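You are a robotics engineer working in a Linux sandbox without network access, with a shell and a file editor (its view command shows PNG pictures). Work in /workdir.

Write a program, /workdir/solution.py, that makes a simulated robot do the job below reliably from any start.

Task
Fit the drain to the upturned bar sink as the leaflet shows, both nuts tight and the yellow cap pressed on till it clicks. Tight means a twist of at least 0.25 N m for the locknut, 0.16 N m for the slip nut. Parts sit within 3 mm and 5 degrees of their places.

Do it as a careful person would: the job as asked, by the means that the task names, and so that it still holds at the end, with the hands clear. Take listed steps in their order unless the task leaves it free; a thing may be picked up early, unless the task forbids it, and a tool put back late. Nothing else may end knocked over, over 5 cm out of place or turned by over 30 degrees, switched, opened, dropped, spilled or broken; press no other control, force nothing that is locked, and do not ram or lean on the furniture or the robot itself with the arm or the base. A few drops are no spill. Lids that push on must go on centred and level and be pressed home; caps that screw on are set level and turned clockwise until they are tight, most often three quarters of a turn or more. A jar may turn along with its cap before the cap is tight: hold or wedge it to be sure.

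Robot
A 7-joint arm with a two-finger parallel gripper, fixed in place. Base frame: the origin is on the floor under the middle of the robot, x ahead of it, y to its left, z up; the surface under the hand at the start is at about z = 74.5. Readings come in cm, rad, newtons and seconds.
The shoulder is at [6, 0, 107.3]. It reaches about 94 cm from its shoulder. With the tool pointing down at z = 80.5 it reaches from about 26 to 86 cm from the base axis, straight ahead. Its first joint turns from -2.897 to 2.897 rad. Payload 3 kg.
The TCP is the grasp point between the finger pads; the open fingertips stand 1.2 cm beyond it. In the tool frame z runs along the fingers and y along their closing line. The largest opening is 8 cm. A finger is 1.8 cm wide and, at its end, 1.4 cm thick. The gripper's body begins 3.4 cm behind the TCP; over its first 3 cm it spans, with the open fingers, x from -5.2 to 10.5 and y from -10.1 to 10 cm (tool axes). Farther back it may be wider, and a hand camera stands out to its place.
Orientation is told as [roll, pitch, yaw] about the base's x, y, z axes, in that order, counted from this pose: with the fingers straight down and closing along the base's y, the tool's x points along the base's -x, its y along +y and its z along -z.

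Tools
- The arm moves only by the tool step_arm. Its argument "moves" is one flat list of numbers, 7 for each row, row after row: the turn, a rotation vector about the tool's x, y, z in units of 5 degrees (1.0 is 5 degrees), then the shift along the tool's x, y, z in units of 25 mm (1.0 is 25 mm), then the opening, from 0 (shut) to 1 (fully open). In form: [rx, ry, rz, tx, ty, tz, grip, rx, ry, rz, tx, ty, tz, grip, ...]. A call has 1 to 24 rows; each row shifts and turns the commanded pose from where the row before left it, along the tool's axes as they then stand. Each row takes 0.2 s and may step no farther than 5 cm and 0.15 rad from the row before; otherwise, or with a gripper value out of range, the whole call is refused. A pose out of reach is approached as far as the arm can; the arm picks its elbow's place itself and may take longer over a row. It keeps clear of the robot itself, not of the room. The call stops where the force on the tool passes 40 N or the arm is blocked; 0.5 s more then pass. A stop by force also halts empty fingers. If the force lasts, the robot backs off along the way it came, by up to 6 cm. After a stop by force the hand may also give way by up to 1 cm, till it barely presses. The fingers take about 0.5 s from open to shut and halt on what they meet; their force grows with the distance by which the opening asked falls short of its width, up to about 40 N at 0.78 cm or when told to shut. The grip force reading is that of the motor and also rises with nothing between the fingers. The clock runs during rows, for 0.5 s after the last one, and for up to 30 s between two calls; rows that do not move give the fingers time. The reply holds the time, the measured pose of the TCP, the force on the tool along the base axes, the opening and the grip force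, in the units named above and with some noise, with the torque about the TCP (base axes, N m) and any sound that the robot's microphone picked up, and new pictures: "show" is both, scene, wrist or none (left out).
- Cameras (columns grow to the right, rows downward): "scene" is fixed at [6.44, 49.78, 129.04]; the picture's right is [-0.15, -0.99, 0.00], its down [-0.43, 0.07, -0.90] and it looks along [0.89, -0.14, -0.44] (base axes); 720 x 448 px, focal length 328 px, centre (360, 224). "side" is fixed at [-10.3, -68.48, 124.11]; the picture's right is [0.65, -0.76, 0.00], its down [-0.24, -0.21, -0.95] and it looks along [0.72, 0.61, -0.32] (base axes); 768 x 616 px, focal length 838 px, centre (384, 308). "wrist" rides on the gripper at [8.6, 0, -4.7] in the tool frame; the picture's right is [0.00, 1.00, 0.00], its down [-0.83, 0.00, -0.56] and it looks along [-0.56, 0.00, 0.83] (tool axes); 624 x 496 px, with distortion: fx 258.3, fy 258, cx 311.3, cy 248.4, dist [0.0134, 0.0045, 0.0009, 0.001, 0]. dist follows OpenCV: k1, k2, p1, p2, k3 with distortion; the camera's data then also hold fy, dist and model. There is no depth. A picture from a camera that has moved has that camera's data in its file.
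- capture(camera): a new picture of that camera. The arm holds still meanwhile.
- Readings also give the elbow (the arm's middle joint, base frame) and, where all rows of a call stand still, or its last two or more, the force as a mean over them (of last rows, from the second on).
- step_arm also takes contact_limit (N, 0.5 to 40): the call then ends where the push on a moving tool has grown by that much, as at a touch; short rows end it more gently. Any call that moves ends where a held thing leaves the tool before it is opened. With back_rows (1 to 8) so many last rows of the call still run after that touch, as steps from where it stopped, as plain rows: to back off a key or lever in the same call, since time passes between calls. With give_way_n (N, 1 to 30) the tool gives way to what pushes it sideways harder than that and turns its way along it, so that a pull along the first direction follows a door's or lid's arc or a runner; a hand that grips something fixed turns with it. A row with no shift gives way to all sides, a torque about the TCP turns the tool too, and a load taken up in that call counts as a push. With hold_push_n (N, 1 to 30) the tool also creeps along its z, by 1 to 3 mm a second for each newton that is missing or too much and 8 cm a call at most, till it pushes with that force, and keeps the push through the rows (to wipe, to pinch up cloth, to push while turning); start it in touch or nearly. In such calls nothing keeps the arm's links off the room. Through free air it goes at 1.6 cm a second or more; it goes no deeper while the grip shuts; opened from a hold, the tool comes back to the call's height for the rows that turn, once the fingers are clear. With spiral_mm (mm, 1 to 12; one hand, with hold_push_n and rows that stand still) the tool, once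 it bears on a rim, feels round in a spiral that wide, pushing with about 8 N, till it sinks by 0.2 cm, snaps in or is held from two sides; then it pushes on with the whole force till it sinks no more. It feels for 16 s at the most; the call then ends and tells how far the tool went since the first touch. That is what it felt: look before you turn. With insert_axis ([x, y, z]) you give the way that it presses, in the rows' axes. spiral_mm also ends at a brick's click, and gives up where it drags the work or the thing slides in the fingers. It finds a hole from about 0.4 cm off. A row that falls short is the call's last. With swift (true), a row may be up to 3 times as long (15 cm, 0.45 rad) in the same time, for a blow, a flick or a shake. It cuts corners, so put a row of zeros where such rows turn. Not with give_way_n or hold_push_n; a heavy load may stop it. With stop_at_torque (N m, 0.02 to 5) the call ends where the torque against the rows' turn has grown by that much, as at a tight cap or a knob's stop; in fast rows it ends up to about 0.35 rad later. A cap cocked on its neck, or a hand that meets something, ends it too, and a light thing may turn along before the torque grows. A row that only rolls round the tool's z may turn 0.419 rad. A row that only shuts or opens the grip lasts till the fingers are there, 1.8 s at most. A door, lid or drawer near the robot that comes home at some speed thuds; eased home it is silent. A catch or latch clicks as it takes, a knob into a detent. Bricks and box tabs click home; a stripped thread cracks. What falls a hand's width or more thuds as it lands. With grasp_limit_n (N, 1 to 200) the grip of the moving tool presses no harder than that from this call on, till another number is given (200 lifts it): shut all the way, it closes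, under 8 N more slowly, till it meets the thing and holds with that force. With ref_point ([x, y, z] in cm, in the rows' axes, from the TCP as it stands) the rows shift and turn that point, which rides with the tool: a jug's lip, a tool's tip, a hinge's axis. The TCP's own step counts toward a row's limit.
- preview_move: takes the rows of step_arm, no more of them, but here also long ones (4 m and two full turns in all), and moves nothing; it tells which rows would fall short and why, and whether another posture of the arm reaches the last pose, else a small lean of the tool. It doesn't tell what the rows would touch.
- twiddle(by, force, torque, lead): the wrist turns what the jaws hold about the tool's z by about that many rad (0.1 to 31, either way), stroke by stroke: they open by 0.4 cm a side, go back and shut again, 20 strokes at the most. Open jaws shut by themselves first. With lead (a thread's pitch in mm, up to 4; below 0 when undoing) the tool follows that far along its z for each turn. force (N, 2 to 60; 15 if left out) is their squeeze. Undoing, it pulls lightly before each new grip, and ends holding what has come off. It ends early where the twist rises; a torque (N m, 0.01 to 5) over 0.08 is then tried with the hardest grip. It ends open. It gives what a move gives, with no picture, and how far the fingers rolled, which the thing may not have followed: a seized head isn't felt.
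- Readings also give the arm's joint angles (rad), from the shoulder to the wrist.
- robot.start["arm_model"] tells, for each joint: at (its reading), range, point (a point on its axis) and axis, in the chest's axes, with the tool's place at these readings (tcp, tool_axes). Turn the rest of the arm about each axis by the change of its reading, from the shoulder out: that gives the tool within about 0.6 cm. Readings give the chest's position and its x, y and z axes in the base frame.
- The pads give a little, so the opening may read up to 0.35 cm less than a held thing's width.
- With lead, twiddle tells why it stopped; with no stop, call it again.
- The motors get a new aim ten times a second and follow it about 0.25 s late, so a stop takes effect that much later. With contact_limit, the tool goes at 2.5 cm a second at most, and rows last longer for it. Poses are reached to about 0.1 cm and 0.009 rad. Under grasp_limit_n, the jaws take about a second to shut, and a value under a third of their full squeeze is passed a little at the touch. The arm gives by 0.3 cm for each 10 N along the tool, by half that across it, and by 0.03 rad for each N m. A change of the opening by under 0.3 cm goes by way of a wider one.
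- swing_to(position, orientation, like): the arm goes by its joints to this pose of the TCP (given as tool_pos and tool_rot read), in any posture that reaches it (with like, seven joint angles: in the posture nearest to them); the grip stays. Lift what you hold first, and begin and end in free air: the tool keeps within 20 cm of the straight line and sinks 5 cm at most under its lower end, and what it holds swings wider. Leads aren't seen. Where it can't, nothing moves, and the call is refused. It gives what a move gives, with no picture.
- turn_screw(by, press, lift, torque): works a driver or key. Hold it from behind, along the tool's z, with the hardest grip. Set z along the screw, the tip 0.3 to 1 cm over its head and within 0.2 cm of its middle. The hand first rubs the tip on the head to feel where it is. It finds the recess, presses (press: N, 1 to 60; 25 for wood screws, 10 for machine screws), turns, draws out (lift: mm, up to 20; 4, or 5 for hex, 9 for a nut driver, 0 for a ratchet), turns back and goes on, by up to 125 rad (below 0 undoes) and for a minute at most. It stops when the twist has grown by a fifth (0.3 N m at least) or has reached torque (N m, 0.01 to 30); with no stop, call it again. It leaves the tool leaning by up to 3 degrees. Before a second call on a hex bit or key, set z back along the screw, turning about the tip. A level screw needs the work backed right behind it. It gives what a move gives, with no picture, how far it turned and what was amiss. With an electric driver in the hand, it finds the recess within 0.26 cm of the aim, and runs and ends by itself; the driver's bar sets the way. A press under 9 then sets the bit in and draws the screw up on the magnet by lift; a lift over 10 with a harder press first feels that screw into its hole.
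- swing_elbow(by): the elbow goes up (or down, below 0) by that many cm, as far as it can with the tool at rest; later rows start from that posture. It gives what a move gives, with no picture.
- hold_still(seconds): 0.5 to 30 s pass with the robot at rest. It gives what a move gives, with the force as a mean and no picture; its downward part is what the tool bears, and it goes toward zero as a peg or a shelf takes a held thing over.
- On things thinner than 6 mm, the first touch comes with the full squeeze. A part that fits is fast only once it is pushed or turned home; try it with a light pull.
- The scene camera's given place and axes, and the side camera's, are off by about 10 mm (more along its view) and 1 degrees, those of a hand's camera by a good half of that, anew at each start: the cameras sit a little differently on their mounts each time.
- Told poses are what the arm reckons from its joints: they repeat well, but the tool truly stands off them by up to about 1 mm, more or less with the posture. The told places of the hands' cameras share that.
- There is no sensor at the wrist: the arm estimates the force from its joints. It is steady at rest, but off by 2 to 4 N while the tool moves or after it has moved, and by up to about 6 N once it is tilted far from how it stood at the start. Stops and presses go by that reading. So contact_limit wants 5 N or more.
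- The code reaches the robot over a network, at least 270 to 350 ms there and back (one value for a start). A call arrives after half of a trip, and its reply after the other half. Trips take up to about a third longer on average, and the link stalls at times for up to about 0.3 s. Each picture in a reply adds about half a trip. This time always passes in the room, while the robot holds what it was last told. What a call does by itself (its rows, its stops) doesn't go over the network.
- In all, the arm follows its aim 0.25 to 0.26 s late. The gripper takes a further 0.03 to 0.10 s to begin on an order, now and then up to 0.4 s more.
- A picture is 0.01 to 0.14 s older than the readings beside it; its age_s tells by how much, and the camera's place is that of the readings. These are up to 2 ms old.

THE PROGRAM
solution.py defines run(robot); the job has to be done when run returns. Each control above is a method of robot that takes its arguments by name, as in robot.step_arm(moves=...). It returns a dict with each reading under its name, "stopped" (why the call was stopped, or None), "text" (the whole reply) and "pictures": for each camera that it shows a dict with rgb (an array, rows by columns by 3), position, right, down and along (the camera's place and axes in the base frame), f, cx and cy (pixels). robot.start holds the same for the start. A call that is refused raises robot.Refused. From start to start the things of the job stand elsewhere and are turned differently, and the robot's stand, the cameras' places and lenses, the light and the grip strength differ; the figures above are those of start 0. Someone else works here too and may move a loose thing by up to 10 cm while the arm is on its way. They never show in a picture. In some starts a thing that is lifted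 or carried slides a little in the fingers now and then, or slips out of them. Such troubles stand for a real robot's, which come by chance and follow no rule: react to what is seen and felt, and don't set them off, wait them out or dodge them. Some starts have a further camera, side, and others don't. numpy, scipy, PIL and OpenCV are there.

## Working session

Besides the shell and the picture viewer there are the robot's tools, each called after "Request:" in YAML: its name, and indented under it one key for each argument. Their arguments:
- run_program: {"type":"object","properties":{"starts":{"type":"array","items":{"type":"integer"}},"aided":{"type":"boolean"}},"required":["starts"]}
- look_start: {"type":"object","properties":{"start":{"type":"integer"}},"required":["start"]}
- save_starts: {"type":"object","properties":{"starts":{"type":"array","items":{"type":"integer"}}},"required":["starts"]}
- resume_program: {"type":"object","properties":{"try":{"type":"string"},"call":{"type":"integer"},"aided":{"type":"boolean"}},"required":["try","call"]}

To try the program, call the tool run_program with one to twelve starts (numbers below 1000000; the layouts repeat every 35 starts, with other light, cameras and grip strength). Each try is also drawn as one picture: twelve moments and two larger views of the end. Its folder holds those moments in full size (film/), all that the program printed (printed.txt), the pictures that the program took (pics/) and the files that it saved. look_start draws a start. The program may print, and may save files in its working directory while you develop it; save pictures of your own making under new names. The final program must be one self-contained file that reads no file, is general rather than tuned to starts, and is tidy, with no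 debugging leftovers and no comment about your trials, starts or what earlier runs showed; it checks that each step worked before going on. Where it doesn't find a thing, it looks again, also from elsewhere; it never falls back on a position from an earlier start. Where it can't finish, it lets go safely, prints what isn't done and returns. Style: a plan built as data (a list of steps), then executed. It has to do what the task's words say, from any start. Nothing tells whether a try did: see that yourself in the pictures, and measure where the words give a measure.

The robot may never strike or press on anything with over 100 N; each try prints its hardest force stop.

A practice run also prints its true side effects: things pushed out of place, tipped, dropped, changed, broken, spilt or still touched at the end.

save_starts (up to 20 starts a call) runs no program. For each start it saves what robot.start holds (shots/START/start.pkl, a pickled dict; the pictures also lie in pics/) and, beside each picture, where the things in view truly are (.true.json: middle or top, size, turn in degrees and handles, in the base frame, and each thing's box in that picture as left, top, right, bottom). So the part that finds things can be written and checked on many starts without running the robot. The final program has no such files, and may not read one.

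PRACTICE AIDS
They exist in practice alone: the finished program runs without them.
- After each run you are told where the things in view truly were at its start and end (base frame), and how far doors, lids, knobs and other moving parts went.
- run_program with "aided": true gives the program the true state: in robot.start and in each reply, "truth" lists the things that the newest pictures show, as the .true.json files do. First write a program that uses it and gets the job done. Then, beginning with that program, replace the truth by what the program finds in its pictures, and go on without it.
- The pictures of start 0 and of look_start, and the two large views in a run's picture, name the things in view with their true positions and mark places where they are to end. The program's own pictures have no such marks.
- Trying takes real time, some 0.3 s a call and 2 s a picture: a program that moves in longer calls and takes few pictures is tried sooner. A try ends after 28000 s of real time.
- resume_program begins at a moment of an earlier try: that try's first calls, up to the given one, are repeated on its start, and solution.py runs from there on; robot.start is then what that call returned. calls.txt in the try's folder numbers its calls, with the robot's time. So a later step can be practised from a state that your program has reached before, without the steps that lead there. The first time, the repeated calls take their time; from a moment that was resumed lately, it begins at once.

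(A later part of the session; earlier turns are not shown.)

View /tmp/scene0.png

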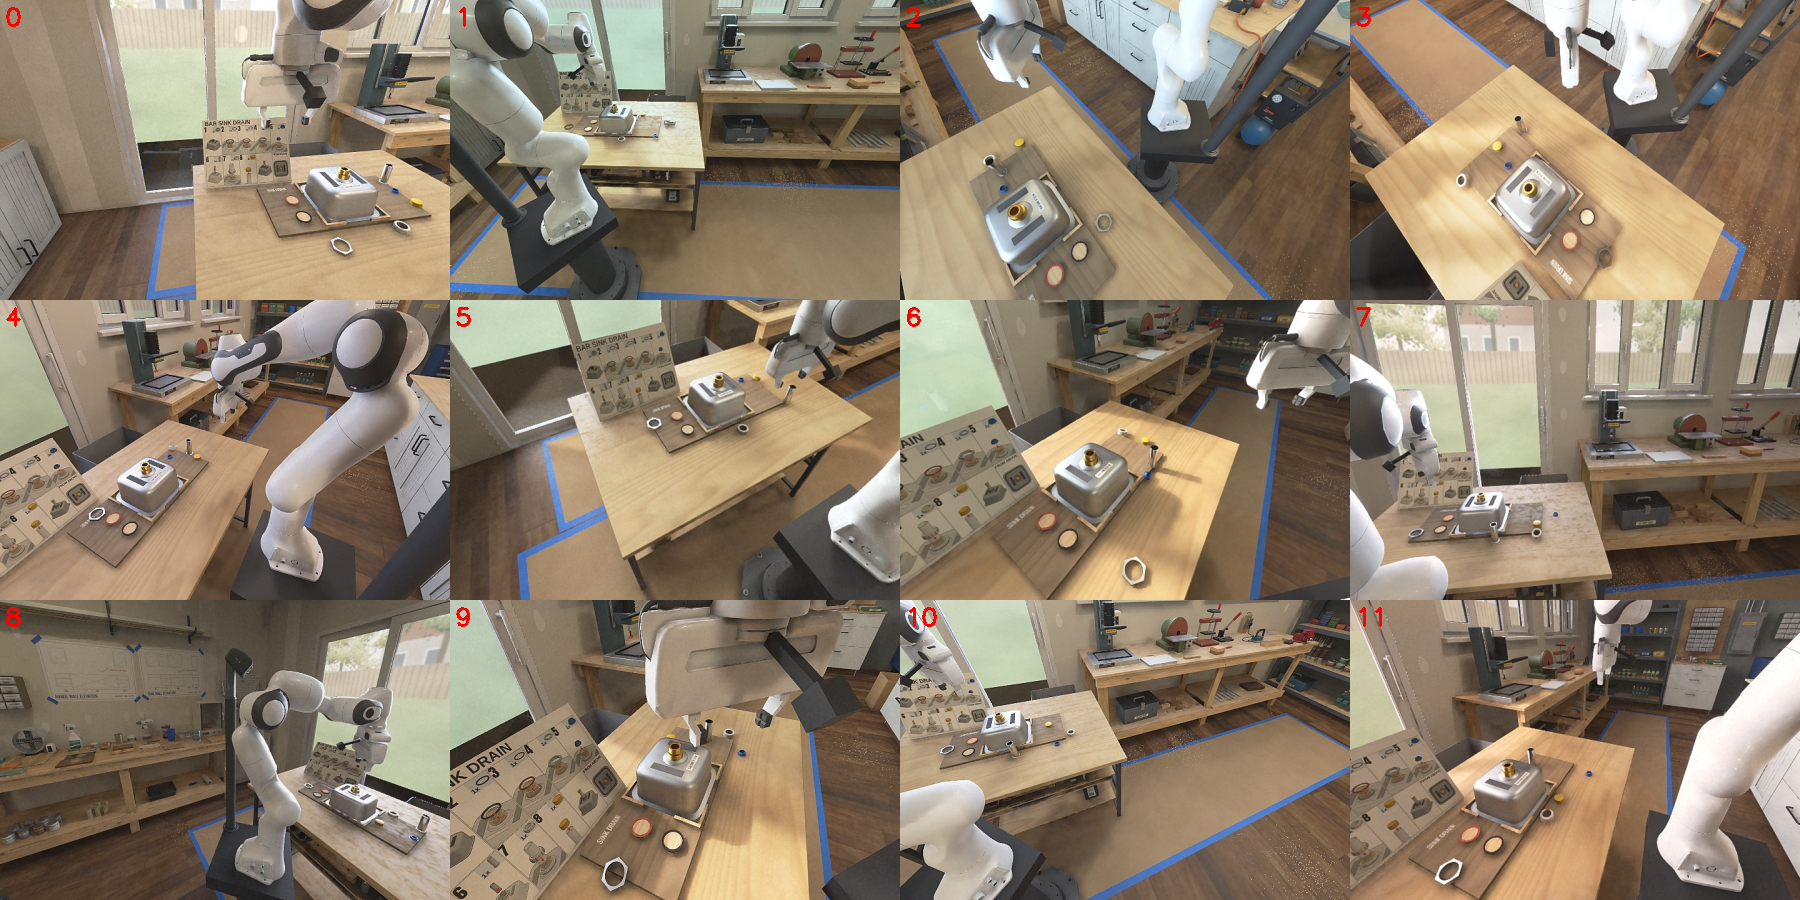

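View /tmp/wrist0.png

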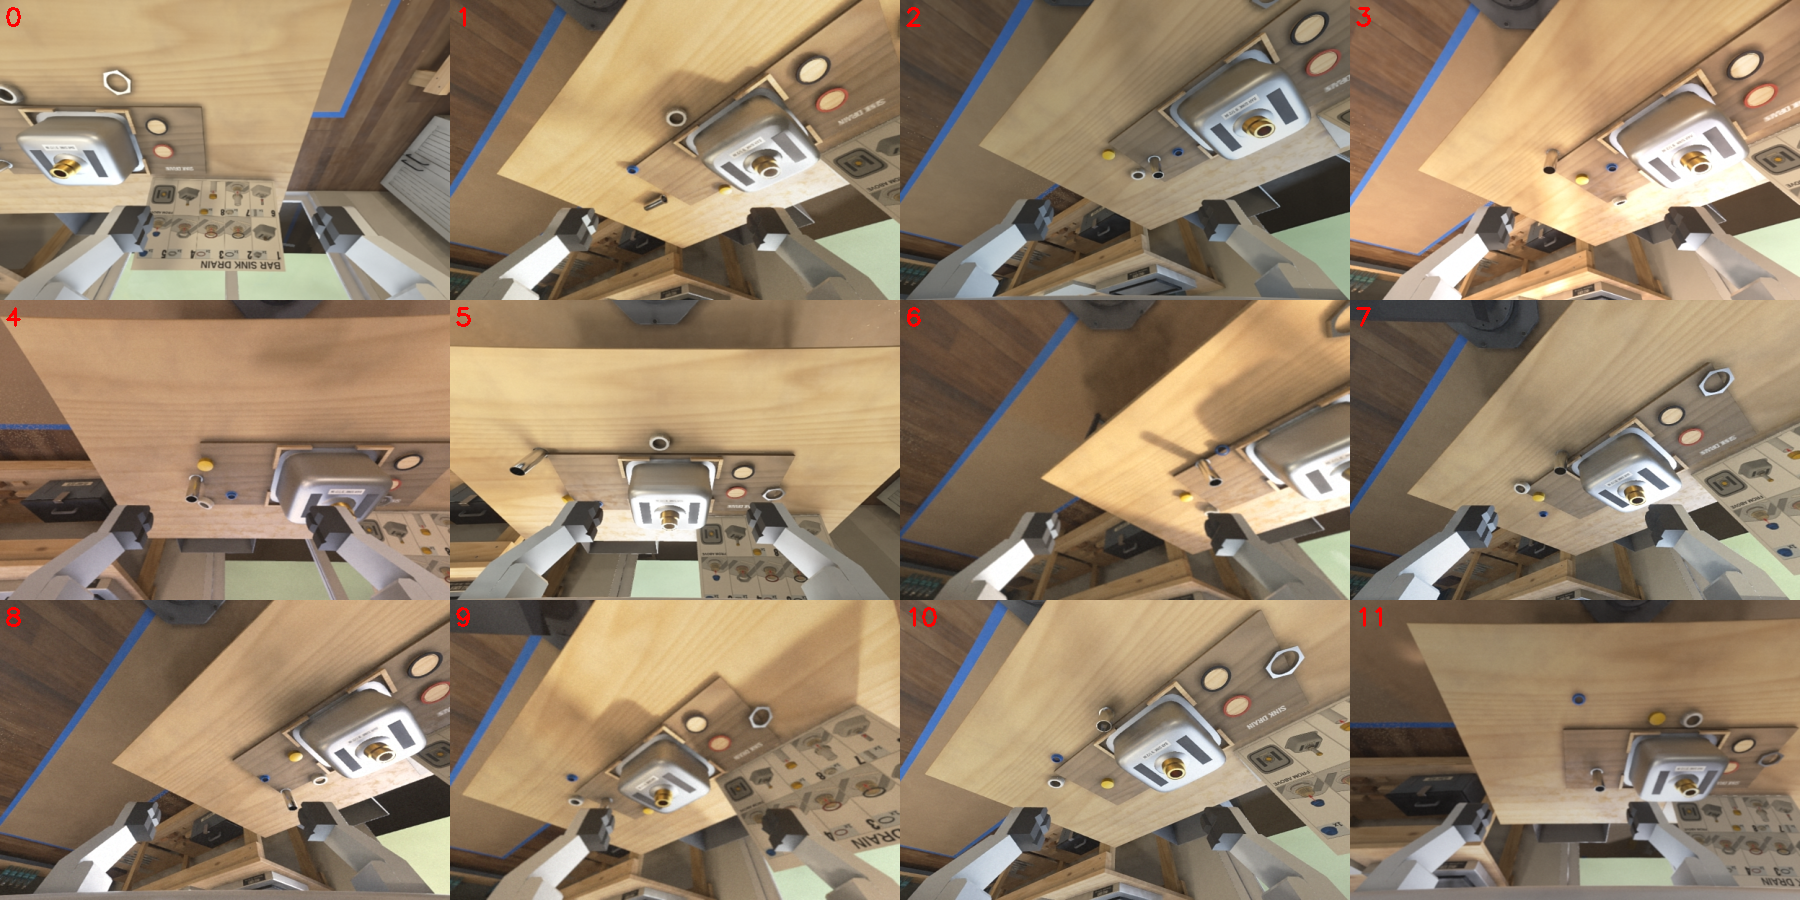

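```bash
mkdir -p /workdir/dev; cd /workdir; cat > dev/base.py <<'EOF'
import math, pickle, time
import numpy as np
import cv2
from scipy.spatial.transform import Rotation as Rot

DOWN = np.diag([-1.0, 1.0, -1.0])
def rv(v): return Rot.from_rotvec(np.asarray(v, float)).as_matrix()
def rz(a): return rv([0, 0, a])
def ry(a): return rv([0, a, 0])
def rx(a): return rv([a, 0, 0])
def logr(R): return Rot.from_matrix(R).as_rotvec()
def pose_of(r): return np.array(r['tool_pos'], float), Rot.from_euler('xyz', r['tool_rot']).as_matrix() @ DOWN
rad = math.radians
LOG = []
class Arm:
    def __init__(s, robot):
        s.robot = robot; s.r = robot.start; s.p, s.R = pose_of(s.r); s.g = 1.0; s.n = 0
    def note(s, r, tag=''):
        s.r = r; s.n += 1
        print(f"[{s.n}] {tag} t={r['time']} p={r['tool_pos']} rot={r['tool_rot']} F={r['ft_force']} T={r['wrist_torque']} w={r['width']} gf={r['grasp_force']} stop={r['stopped']}")
        extra = [l for l in r['text'].split('\n') if not l.startswith(('time', 'tool_', 'ft_force', 'wrist_t', 'width', 'grasp_f', 'joint an', 'elbow', 'chest'))]
        if extra: print('      ', extra)
        return r
    def rows(s, p0, R0, p1, R1, g, step=4.5, turn=0.14):
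        w = logr(R0.T @ R1)
        n = max(1, math.ceil(np.linalg.norm(p1 - p0) / step), math.ceil(np.linalg.norm(w) / turn))
        out = []
        for i in range(n):
            Ri = R0 @ rv(w * i / n)
            out.append([*(w / n / rad(5)), *(Ri.T @ (p1 - p0) / n / 2.5), g])
        return out
    def go(s, p=None, R=None, g=None, step=4.5, turn=0.14, still=0, tag='', **kw):
        p0, R0 = pose_of(s.r)
        p = s.p if p is None else np.array(p, float); R = s.R if R is None else R
        if g is not None: s.g = g
        rows = s.rows(p0, R0, p, R, s.g, step, turn) + [[0] * 6 + [s.g]] * still
        while rows:
            part, rows = rows[:24], rows[24:]
            r = s.note(s.robot.step_arm(moves=[float(x) for row in part for x in row], **kw), tag)
            if r['stopped']: break
        s.p, s.R = p, R
        if r['stopped']: s.p, s.R = pose_of(r)
        return r
    def shot(s, tag='', cam='wrist'):
        r = s.robot.capture(camera=cam)
        LOG.append((tag, r))
        return r
    def save(s):
        pickle.dump(LOG, open('log.pkl', 'wb'))
def truth(r, name):
    for t in r.get('truth', []):
        if t['name'] == name: return t
EOF
cat > dev/e1.py <<'EOF'
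def run(robot):
    import os
    print(os.getcwd(), os.listdir('.'))
    a = Arm(robot)
    print(robot.start.keys()); print(robot.start.get('truth'))
    a.go([56, 22, 105], DOWN @ ry(0) , tag='leaf')
    a.go([68, 22, 100], ry(rad(-35)) @ DOWN, tag='leaf')
    r = a.shot('leaf'); print(r.keys(), r['text'])
    a.go([60, 12, 105], DOWN)
    a.go([67, -7, 105], DOWN); r = a.shot('sink'); print(r.get('truth'))
    a.go([67, -7, 96], DOWN); a.shot('sink')
    a.go([67, -7, 92.5], DOWN); a.shot('sink'); a.shot('side', 'side'); a.shot('scene', 'scene')
    a.go([67, -7, 100], DOWN)
    a.go([61, -7, 91], ry(rad(-45)) @ DOWN); a.shot('sink'); a.shot('side', 'side')
    a.go([60, -7, 100], DOWN)
    a.go([59.5, 12, 100], DOWN)
    a.go([59.5, 14, 90], DOWN); a.shot('rings')
    a.go([46.9, 5.1, 90], DOWN)
    a.go([46.9, 5.1, 80], DOWN); a.shot('locknut')
    a.go([46.9, 5.1, 95], DOWN)
    a.go([50.3, -21.1, 95], DOWN)
    a.go([50.3, -21.1, 80], DOWN); a.shot('slip')
    a.go([50.3, -21.1, 90], DOWN)
    a.go([59.3, -37.2, 90], DOWN)
    a.go([59.3, -37.2, 81], DOWN); a.shot('cap')
    a.go([67.6, -35.8, 84], DOWN); a.shot('washer')
    a.go([67.6, -35.8, 92], DOWN)
    a.go([75.2, -37.3, 88], DOWN); a.shot('tail')
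    a.go(g=0.0, still=3);  a.shot('shut'); a.shot('side', 'side')
    a.save()
EOF
cat dev/base.py dev/e1.py > solution.py
```

```text
(no output)
```

Request:
run_program:
  starts: [0]
  aided: true

```text
start 0: the program ran to its end; ended at 51 s after 39 calls; force stops 0; side effects: none; picture: runs/003_start0/film.png
truly, at the start (base frame, cm): rubber gasket middle [59.5, 12.0, 76.6], turned -90.0 degrees; friction ring middle [69.0, 12.0, 76.6], turned -90.0 degrees; flanged washer middle [67.6, -35.8, 76.3], turned 136.0 degrees; tailpiece middle [75.2, -37.3, 79.9], turned 100.0 degrees; locknut middle [46.9, 5.1, 75.0], turned -107.0 degrees; slip nut middle [50.3, -21.1, 75.4], turned -10.0 degrees; test cap middle [59.3, -37.2, 76.5], turned 70.0 degrees
truly, at the end (base frame, cm): rubber gasket middle [59.5, 12.0, 76.6], turned -90.0 degrees; friction ring middle [69.0, 12.0, 76.6], turned -90.0 degrees; flanged washer middle [67.6, -35.8, 76.3], turned 136.0 degrees; tailpiece middle [75.2, -37.3, 79.9], turned 100.0 degrees; locknut middle [46.9, 5.1, 75.0], turned -107.0 degrees; slip nut middle [50.3, -21.1, 75.4], turned -10.0 degrees; test cap middle [59.3, -37.2, 76.5], turned 70.0 degrees; bar sink middle [67.0, -7.0, 82.9], turned -90.0 degrees; sink jig board middle [67.0, -7.0, 75.7], turned -90.0 degrees
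=0.1 stop=None
       ["joints allow a turn about the tool's z of: [2.618, -3.665]"]
[12]  t=28.4 p=[46.84, 5.22, 89.91] rot=[0.006, -0.004, 0.004] F=[0.6, -0.3, 1.9] T=[0.06, 0.06, -0.19] w=8.0 gf=0.1 stop=None
       ["joints allow a turn about the tool's z of: [2.793, -3.665]"]
[13]  t=29.9 p=[46.86, 5.01, 80.06] rot=[0.0, 0.005, -0.003] F=[-2.0, 0.1, 1.6] T=[-0.23, -0.03, -0.13] w=8.0 gf=0.0 stop=None
       ["joints allow a turn about the tool's z of: [2.793, -4.538]"]
[14]  t=32.0 p=[46.93, 5.1, 95.02] rot=[-0.002, 0.0, -0.004] F=[-2.9, 1.4, 0.0] T=[-0.29, -0.12, -0.11] w=8.0 gf=0.0 stop=None
       ["joints allow a turn about the tool's z of: [2.793, -3.665]"]
[15]  t=34.9 p=[50.44, -20.93, 95.1] rot=[-0.002, -0.002, 0.002] F=[-2.3, -0.1, 1.1] T=[-0.15, -0.33, 0.05] w=8.0 gf=0.0 stop=None
       ["joints allow a turn about the tool's z of: [3.316, -3.84]"]
[16]  t=37.3 p=[50.29, -21.19, 79.95] rot=[0.0, 0.003, 0.002] F=[-1.3, 0.5, -0.5] T=[-0.17, -0.19, -0.15] w=8.0 gf=0.0 stop=None
       ["joints allow a turn about the tool's z of: [3.316, -4.014]"]
[17]  t=39.3 p=[50.23, -21.09, 90.04] rot=[0.0, -0.002, 0.002] F=[-0.4, 0.6, 0.5] T=[-0.19, 0.09, -0.18] w=8.0 gf=0.1 stop=None
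       ["joints allow a turn about the tool's z of: [3.316, -2.967]"]
[18]  t=41.2 p=[59.27, -37.24, 89.92] rot=[0.003, 0.005, 0.002] F=[-1.7, 2.2, 1.5] T=[-0.47, 0.16, -0.04] w=8.0 gf=0.1 stop=None
       ["joints allow a turn about the tool's z of: [3.316, -2.967]"]
[19]  t=42.6 p=[59.36, -37.25, 81.03] rot=[0.0, -0.003, -0.007] F=[-1.9, -0.5, 1.2] T=[-0.27, -0.35, 0.06] w=8.0 gf=0.1 stop=None
       ["joints allow a turn about the tool's z of: [3.316, -3.491]"]
[20]  t=44.4 p=[67.64, -35.81, 83.99] rot=[-0.002, 0.0, 0.0] F=[-3.4, 1.2, 1.3] T=[-0.21, -0.44, -0.03] w=8.0 gf=0.0 stop=None
       ["joints allow a turn about the tool's z of: [3.142, -3.491]"]
[21]  t=46.2 p=[67.54, -35.73, 92.07] rot=[0.0, -0.002, 0.002] F=[-0.3, -0.1, -0.5] T=[-0.13, -0.11, -0.05] w=8.0 gf=0.0 stop=None
       ["joints allow a turn about the tool's z of: [3.142, -2.967]"]
[22]  t=47.7 p=[75.15, -37.33, 87.94] rot=[0.0, 0.002, 0.002] F=[-3.2, 0.9, 2.2] T=[-0.32, -0.27, -0.02] w=8.0 gf=0.1 stop=None
       ["joints allow a turn about the tool's z of: [2.793, -2.967]"]
[23]  t=50.0 p=[75.29, -37.3, 88.05] rot=[0.0, 0.0, 0.002] F=[-1.9, -1.0, 1.3] T=[-0.2, -0.25, -0.17] w=0.0 gf=30.7 stop=None
       ['mean force: [-2.37, -0.31, 1.55]', "joints allow a turn about the tool's z of: [2.793, -2.967]"]
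```

```bash
cd /workdir; ls -R runs/003_start0 | head -80; head -c 5000 runs/003_start0/printed.txt; head -8 runs/003_start0/calls.txt | cut -c1-300
```

```text
runs/003_start0:
calls.txt
film
film.png
log.pkl
pics
printed.txt
solution.py

runs/003_start0/film:
00_0s.png
01_6s.png
02_11s.png
03_15s.png
04_20s.png
05_25s.png
06_25s.png
07_30s.png
08_37s.png
09_43s.png
10_48s.png
11_51s.png

runs/003_start0/pics:
000_scene.json
000_scene.png
000_side.json
000_side.png
000_wrist.json
000_wrist.png
003_wrist.json
003_wrist.png
007_wrist.json
007_wrist.png
010_wrist.json
010_wrist.png
012_wrist.json
012_wrist.png
013_side.json
013_side.png
014_scene.json
014_scene.png
018_wrist.json
018_wrist.png
019_side.json
019_side.png
024_wrist.json
024_wrist.png
028_wrist.json
028_wrist.png
033_wrist.json
033_wrist.png
038_wrist.json
038_wrist.png
040_wrist.json
040_wrist.png
044_wrist.json
044_wrist.png
046_wrist.json
046_wrist.png
047_side.json
047_side.png
/workdir/runs/003_start0 ['.link', 'solution.py', 'printed.txt', 'pics']
dict_keys(['stopped', 'text', 'time', 'tool_pos', 'tool_rot', 'ft_force', 'wrist_torque', 'width', 'grasp_force', 'joint angles', 'elbow', 'chest position', 'chest axes', 'truth', 'pictures', 'arm_model'])
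[{'name': 'rubber gasket', 'centre': [59.5, 12.0, 76.6], 'size': [5.8, 5.8, 0.3], 'yaw': -90.0, 'tilt': 0, 'foot_top_z': [76.5, 76.8]}, {'name': 'friction ring', 'centre': [69.0, 12.0, 76.6], 'size': [5.8, 5.8, 0.2], 'yaw': -90.0, 'tilt': 0, 'foot_top_z': [76.5, 76.7]}, {'name': 'flanged washer', 'centre': [67.6, -35.8, 76.3], 'size': [3.3, 3.3, 1.2], 'yaw': 136.0, 'tilt': 0, 'foot_top_z': [75.7, 76.8]}, {'name': 'tailpiece', 'centre': [75.2, -37.3, 79.9], 'size': [3.7, 3.7, 8.5], 'yaw': 100.0, 'tilt': 0, 'foot_top_z': [75.7, 84.2]}, {'name': 'locknut', 'centre': [46.9, 5.1, 75.0], 'size': [5.7, 6.6, 1.0], 'yaw': -107.0, 'tilt': 0, 'foot_top_z': [74.5, 75.5]}, {'name': 'slip nut', 'centre': [50.3, -21.1, 75.4], 'size': [4.8, 4.8, 1.8], 'yaw': -10.0, 'tilt': 0, 'foot_top_z': [74.5, 76.3]}, {'name': 'test cap', 'centre': [59.3, -37.2, 76.5], 'size': [3.9, 3.9, 1.7], 'yaw': 70.0, 'tilt': 0, 'foot_top_z': [75.7, 77.4]}]
[1] leaf t=1.5 p=[56.03, 21.93, 105.05] rot=[0.0, 0.004, 0.0] F=[-2.2, -0.2, 1.6] T=[-0.1, -0.09, -0.13] w=8.0 gf=0.0 stop=None
       ["joints allow a turn about the tool's z of: [1.571, -4.014]"]
[2] leaf t=3.5 p=[67.95, 22.02, 100.02] rot=[-0.002, -0.616, 0.002] F=[-3.0, 0.3, 2.1] T=[-0.19, -0.09, -0.09] w=8.0 gf=0.1 stop=None
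       ["joints allow a turn about the tool's z of: [2.443, -4.712]"]
dict_keys(['stopped', 'text', 'taken', 'truth', 'pictures']) taken
[3]  t=6.0 p=[60.03, 12.04, 105.03] rot=[0.009, 0.002, -0.002] F=[0.7, 0.5, 0.6] T=[-0.09, 0.04, -0.09] w=8.0 gf=0.1 stop=None
       ["joints allow a turn about the tool's z of: [1.745, -3.84]"]
[4]  t=8.7 p=[67.03, -6.93, 105.09] rot=[-0.003, -0.003, 0.0] F=[-1.3, -0.7, 0.8] T=[-0.29, -0.09, -0.19] w=8.0 gf=0.0 stop=None
       ["joints allow a turn about the tool's z of: [2.269, -3.491]"]
[{'name': 'rubber gasket', 'centre': [59.5, 12.0, 76.6], 'size': [5.8, 5.8, 0.3], 'yaw': -90.0, 'tilt': 0, 'foot_top_z': [76.5, 76.8]}, {'name': 'friction ring', 'centre': [69.0, 12.0, 76.6], 'size': [5.8, 5.8, 0.2], 'yaw': -90.0, 'tilt': 0, 'foot_top_z': [76.5, 76.7]}, {'name': 'flanged washer', 'centre': [67.6, -35.8, 76.3], 'size': [3.3, 3.3, 1.2], 'yaw': 136.0, 'tilt': 0, 'foot_top_z': [75.7, 76.8]}, {'name': 'tailpiece', 'centre': [75.2, -37.3, 79.9], 'size': [3.7, 3.7, 8.5], 'yaw': 100.0, 'tilt': 0, 'foot_top_z': [75.7, 84.2]}, {'name': 'locknut', 'centre': [46.9, 5.1, 75.0], 'size': [5.7, 6.6, 1.0], 'yaw': -107.0, 'tilt': 0, 'foot_top_z': [74.5, 75.5]}, {'name': 'slip nut', 'centre': [50.3, -21.1, 75.4], 'size': [4.8, 4.8, 1.8], 'yaw': -10.0, 'tilt': 0, 'foot_top_z': [74.5, 76.3]}, {'name': 'test cap', 'centre': [59.3, -37.2, 76.5], 'size': [3.9, 3.9, 1.7], 'yaw': 70.0, 'tilt': 0, 'foot_top_z': [75.7, 77.4]}, {'name': 'bar sink', 'centre': [67.0, -7.0, 82.9], 'size': [24.0, 24.0, 14.4], 'yaw': -90.0, 'tilt': 0, 'foot_top_z': [75.7, 90.1]}, {'name': 'sink jig board', 'centre': [67.0, -7.0, 75.7], 'size': [62.0, 27.0, 2.4], 'yaw': -90.0, 'tilt': 0, 'foot_top_z': [74.5, 76.9]}]
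[5]  t=11.4 p=[66.98, -7.12, 95.94] rot=[-0.004, 0.0, 0.002] F=[-1.0, -0.3, 2.8] T=[-0.04, -0.19, -0.1] w=8.0 gf=0.1 stop=None
       ["joints allow a turn about the tool's z of: [2.793, -3.665]"]
[6]  t=13.1 p=[67.02, -7.03, 92.57] rot=[-0.004, 0.0, 0.0] F=[-1.2, 1.7, 1.5] T=[-0.16, -0.1, -0.01] w=8.0 gf=0.1 stop=None
       ["joints allow a turn about the tool's z of: [2.793, -3.665]"]
[7]  t=15.9 p=[66.96, -6.98, 100.01] rot=[0.005, 0.0, 0.002] F=[-1.9, 0.2, -0.8] T=[-0.06, -0.09, -0.09] w=8.0 gf=0.1 stop=None
       ["joints allow a turn about the tool's z of: [2.269, -3.491]"]
[8]  t=19.6 p=[61.03, -6.98, 90.93] rot=[0.002, -0.789, -0.007] F=[1.7, -0.3, 3.2] T=[-0.08, 0.42, 0.06] w=8.0 gf=0.1 stop=None
       ["joints allow a turn about the tool's z of: [5.061, -2.443]"]
[9]  t=22.9 p=[59.97, -7.04, 100.08] rot=[0.0, 0.0, 0.0] F=[-1.4, 0.9, 0.1] T=[-0.16, -0.12, -0.04] w=8.0 gf=0.1 stop=None
       ["joints allow a turn about the tool's z of: [2.967, -3.316]"]
[10]  t=24.7 p=[59.55, 12.1, 99.96] rot=[-0.007, 0.007, -0.001] F=[-1.2, -1.3, 1.7] T=[0.12, -0.25, 0.17] w=8.0 gf=0.2 stop=None
       ["joints allow a turn about the tool's z of: [2.618, -3.665]"]
[11]  t=26.2 p=[59.53, 13.96, 89.97] rot=[0.004, -0.002, 0.002] F=[-1.8, 1.4, 2.9] T=[-0.26, -0.22, 0.0] w=8.0 gf=0.1 stop=None
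       ["joints allow a turn about the tool's z of: [2.618, -3.665]"]
[12]  t=28.4 p=[46.84, 5.22, 89.91] rot=[0.006, -0.004, 0.004] F=[0.6, -0.3, 1.9] T=[0.06, 0.06, -0.19] w=8.0 gf=0.1 stop=None
       ["joints allow a turn about the tool's z of: [2.793, -3.665]"]
[13]  t=29.9 p=[46.86, 5.01, 80.06] rot=[0.0, 0.005, -0.003] F=[-2.0, 0.1, 1.6] T=[-0.23, -0.03, -0.13] w=8.0 gf=0.0 stop=None
       ["joints allow a t1 1.5 s step_arm
2 3.5 s step_arm
3 3.8 s capture
4 6.0 s step_arm
5 8.7 s step_arm
6 9.0 s capture
7 11.4 s step_arm
8 11.8 s capture
```

```bash
cd /workdir; cat > dev/mont.py <<'EOF'
import sys, cv2, numpy as np
def mont(ims, cols, out='/tmp/m.png', labels=None):
    h = max(i.shape[0] for i in ims); w = max(i.shape[1] for i in ims)
    rows = (len(ims) + cols - 1) // cols
    M = np.zeros((rows * h, cols * w, 3), np.uint8)
    for k, i in enumerate(ims):
        i = i.copy()
        if i.ndim == 2: i = cv2.cvtColor(i, cv2.COLOR_GRAY2BGR)
        if labels: cv2.putText(i, str(labels[k]), (3, 13), 0, 0.45, (0, 0, 0), 3); cv2.putText(i, str(labels[k]), (3, 13), 0, 0.45, (0, 255, 255), 1)
        M[k // cols * h:k // cols * h + i.shape[0], k % cols * w:k % cols * w + i.shape[1]] = i
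    cv2.imwrite(out, M)
if __name__ == '__main__':
    cols = int(sys.argv[1]); sc = float(sys.argv[2]); fs = sys.argv[3:]
    mont([cv2.resize(cv2.imread(f), None, fx=sc, fy=sc, interpolation=cv2.INTER_AREA if sc < 1 else cv2.INTER_CUBIC) for f in fs], cols, labels=[f.split('/')[-1] for f in fs])
EOF
cd runs/003_start0/pics; python3 /workdir/dev/mont.py 3 1 007_wrist.png 010_wrist.png 012_wrist.png 018_wrist.png 024_wrist.png 028_wrist.png 033_wrist.png 038_wrist.png 040_wrist.png; python3 -c "
import cv2
im=cv2.imread('003_wrist.png')[::-1,::-1]
cv2.imwrite('/tmp/a.png',cv2.resize(im,None,fx=2,fy=2,interpolation=cv2.INTER_CUBIC))"
```

```text
(no output)
```

View /tmp/m.png

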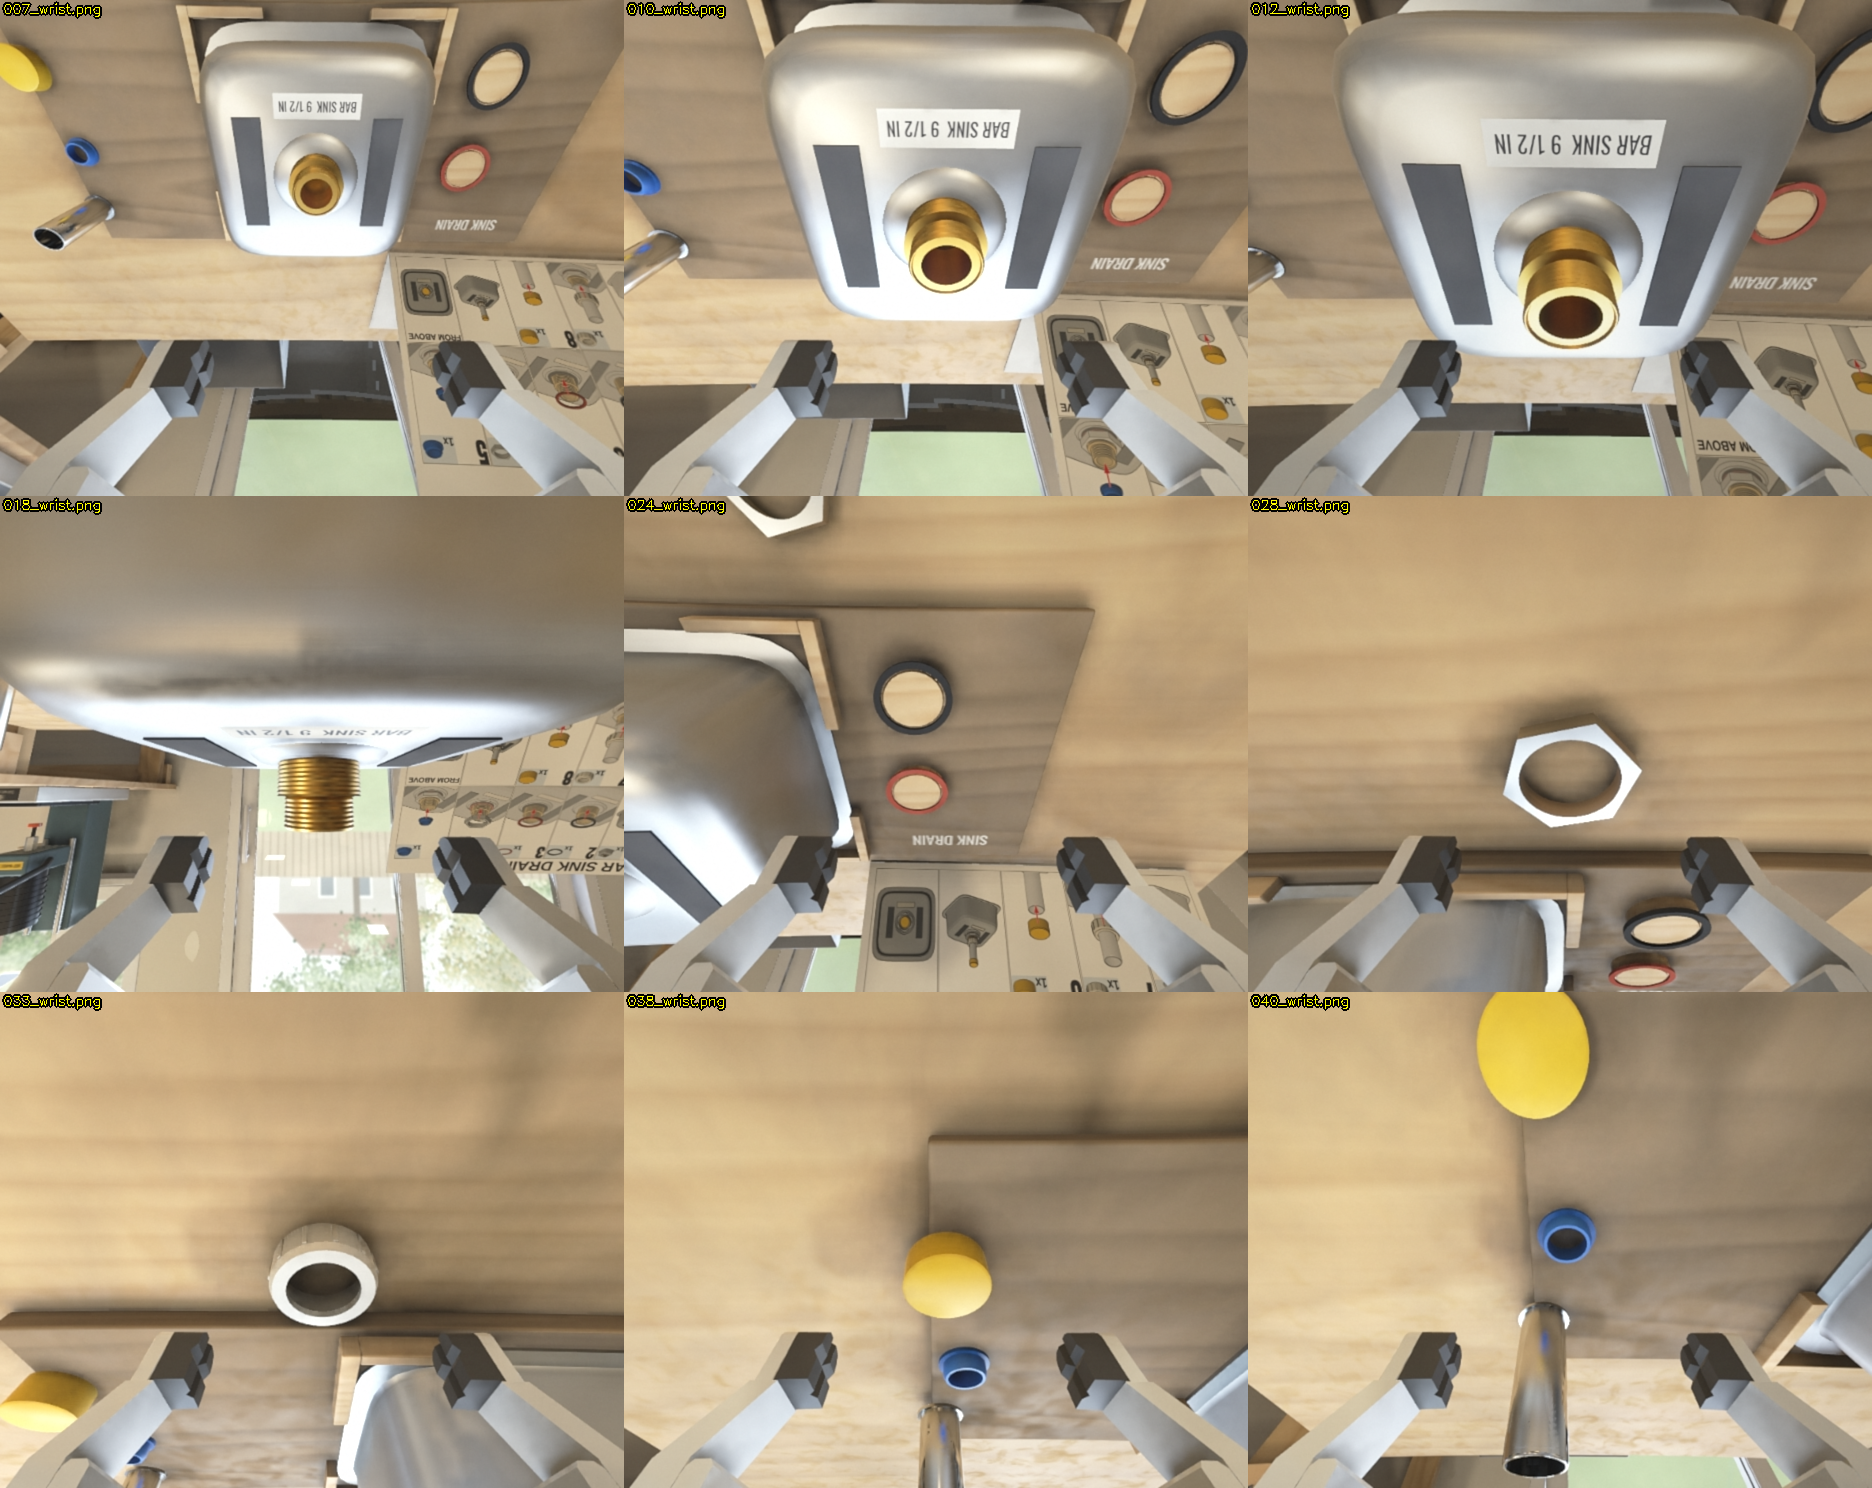

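View /tmp/a.png

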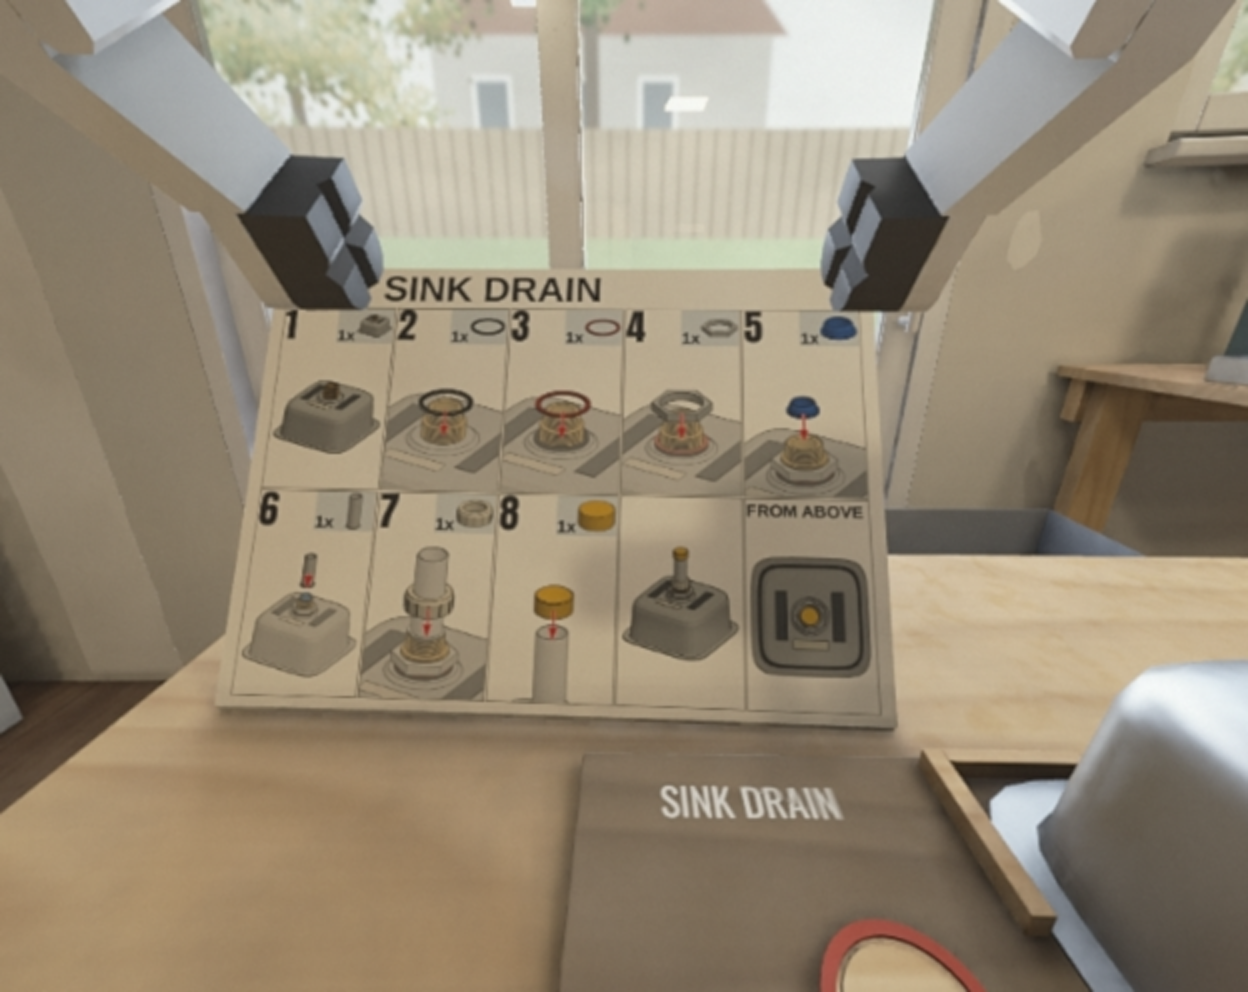

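```bash
cd /workdir/runs/003_start0/pics; python3 -c "
import cv2,sys
sys.path.insert(0,'/workdir/dev')
from mont import mont
def c(f,x,y,w,h): return cv2.resize(cv2.imread(f)[y:y+h,x:x+w],(600,int(600*h/w)),interpolation=cv2.INTER_CUBIC)
mont([c('018_wrist.png',140,320,100,100),c('046_wrist.png',240,300,160,160),c('018_wrist.png',265,235,110,110),c('013_side.png',270,60,300,300),c('019_side.png',170,60,330,330),c('047_side.png',520,200,248,248)],3)"
```

```text
(no output)
```

View /tmp/m.png

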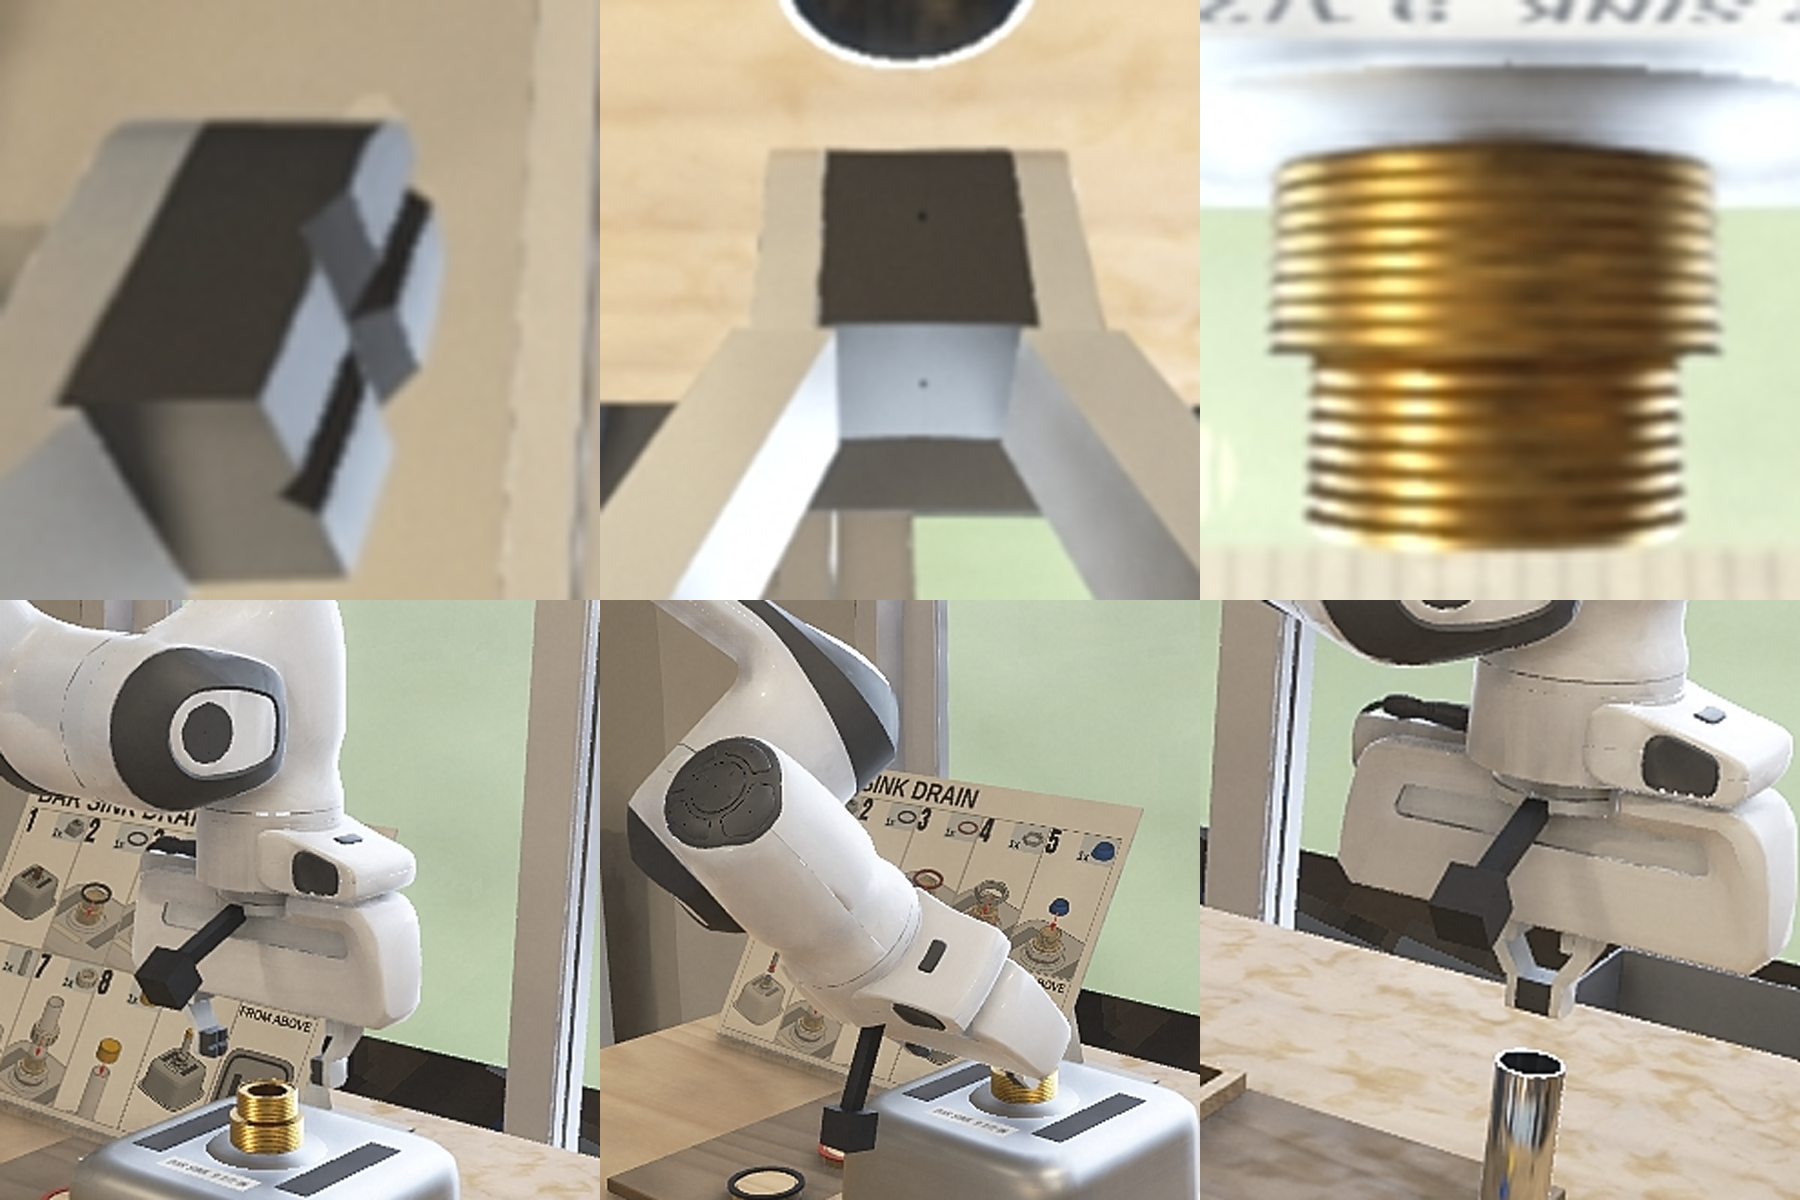

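```bash
cd /workdir; cat > /tmp/m1.py <<'EOF'
import pickle, numpy as np, cv2
L=pickle.load(open('/workdir/runs/003_start0/log.pkl','rb'))
P=[r['pictures'] for t,r in L]
def ray(p,u,v):
    K=np.array([[p['f'],0,p['cx']],[0,p['fy'],p['cy']],[0,0,1]])
    x,y=cv2.undistortPoints(np.array([[[u,v]]],float),K,p['dist'])[0,0]
    return p['position'],x*p['right']+y*p['down']+p['along']
def onx(p,u,v,x):
    o,d=ray(p,u,v); return (o+d*(x-o[0])/d[0]).round(2)
def onz(p,u,v,z):
    o,d=ray(p,u,v); return (o+d*(z-o[2])/d[2]).round(2)
print([(i,t,list(r['pictures'])) for i,(t,r) in enumerate(L)])
p=P[6]['wrist']; print(p['position'],p['age_s'])
s=110/600
for n,(u,v) in dict(lowL=(1277,170),lowR=(1715,170),shL=(1270,353),shR=(1722,353),upL0=(1312,380),upR0=(1678,380),upL=(1305,522),upR=(1686,522)).items():
    print(n,onx(p,265+(u-1200)*s-.5,235+v*s-.5,67))
print('front top',onx(p,265+295*s-.5,235+549*s-.5,67-1.85),'front low',onx(p,265+295*s-.5,235+140*s-.5,67-2.2))
p=P[3]['wrist']
for u,v in [(1539,316),(1602,316),(1525,316),(1616,316),(1570,290),(1570,339)]: print('top',onz(p,u-1248,v,90.1))
p=P[8]['wrist']
for u,v in [(874,698),(952,698),(882,698),(945,698)]: print('gasket',onz(p,u-624,v-496,76.8))
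for u,v in [(886,790),(949,790),(892,790),(942,790)]: print('fr',onz(p,u-624,v-496,76.7))
p=P[9]['wrist']
for u,v in [(1519,778),(1622,778),(1503,794),(1642,771)]: print('lock',onz(p,u-1248,v-496,75.5))
p=P[10]['wrist']
for u,v in [(286,1289),(362,1289),(272,1289),(376,1289)]: print('slip',onz(p,u,v-992,76.3))
EOF
python3 /tmp/m1.py; cd runs/003_start0/pics; python3 -c "
import cv2,sys
sys.path.insert(0,'/workdir/dev')
from mont import mont
def c(f,x,y,w,h): return cv2.resize(cv2.imread(f)[y:y+h,x:x+w],(500,int(500*h/w)),interpolation=cv2.INTER_CUBIC)
mont([c('040_wrist.png',278,205,80,80),c('038_wrist.png',300,335,80,80),c('033_wrist.png',255,215,135,135),c('028_wrist.png',390,400,96,96),c('024_wrist.png',240,155,100,100),c('012_wrist.png',235,180,175,175)],3)"
```

```text
[(0, 'leaf', ['wrist']), (1, 'sink', ['wrist']), (2, 'sink', ['wrist']), (3, 'sink', ['wrist']), (4, 'side', ['side']), (5, 'scene', ['scene']), (6, 'sink', ['wrist']), (7, 'side', ['side']), (8, 'rings', ['wrist']), (9, 'locknut', ['wrist']), (10, 'slip', ['wrist']), (11, 'cap', ['wrist']), (12, 'washer', ['wrist']), (13, 'tail', ['wrist']), (14, 'shut', ['wrist']), (15, 'side', ['side'])]
[51.56 -6.95 88.21] 0.096
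lowL [67.   -9.04 86.31]
lowR [67.   -4.22 86.33]
shL [67.   -9.07 88.29]
shR [67.   -4.22 88.31]
upL0 [67.   -8.62 88.58]
upR0 [67.   -4.7  88.59]
upL [67.   -8.67 90.04]
upR [67.   -4.67 90.04]
front top [65.15 -6.71 90.06] front low [64.8  -6.68 86.31]
top [66.51 -7.88 90.1 ]
top [66.5  -5.34 90.1 ]
top [66.52 -8.45 90.1 ]
top [66.5  -4.77 90.1 ]
top [65.08 -6.66 90.1 ]
top [67.98 -6.59 90.1 ]
gasket [58.89  9.41 76.8 ]
gasket [58.9  15.22 76.8 ]
gasket [58.89 10.01 76.8 ]
gasket [58.89 14.7  76.8 ]
fr [68.41  9.27 76.7 ]
fr [68.43 15.28 76.7 ]
fr [68.41  9.84 76.7 ]
fr [68.43 14.61 76.7 ]
lock [46.48  3.04 75.5 ]
lock [46.5   7.93 75.5 ]
lock [47.53  2.14 75.5 ]
lock [46.07  8.81 75.5 ]
slip [ 49.96 -22.38  76.3 ]
slip [ 49.95 -18.99  76.3 ]
slip [ 49.96 -23.    76.3 ]
slip [ 49.95 -18.37  76.3 ]
```

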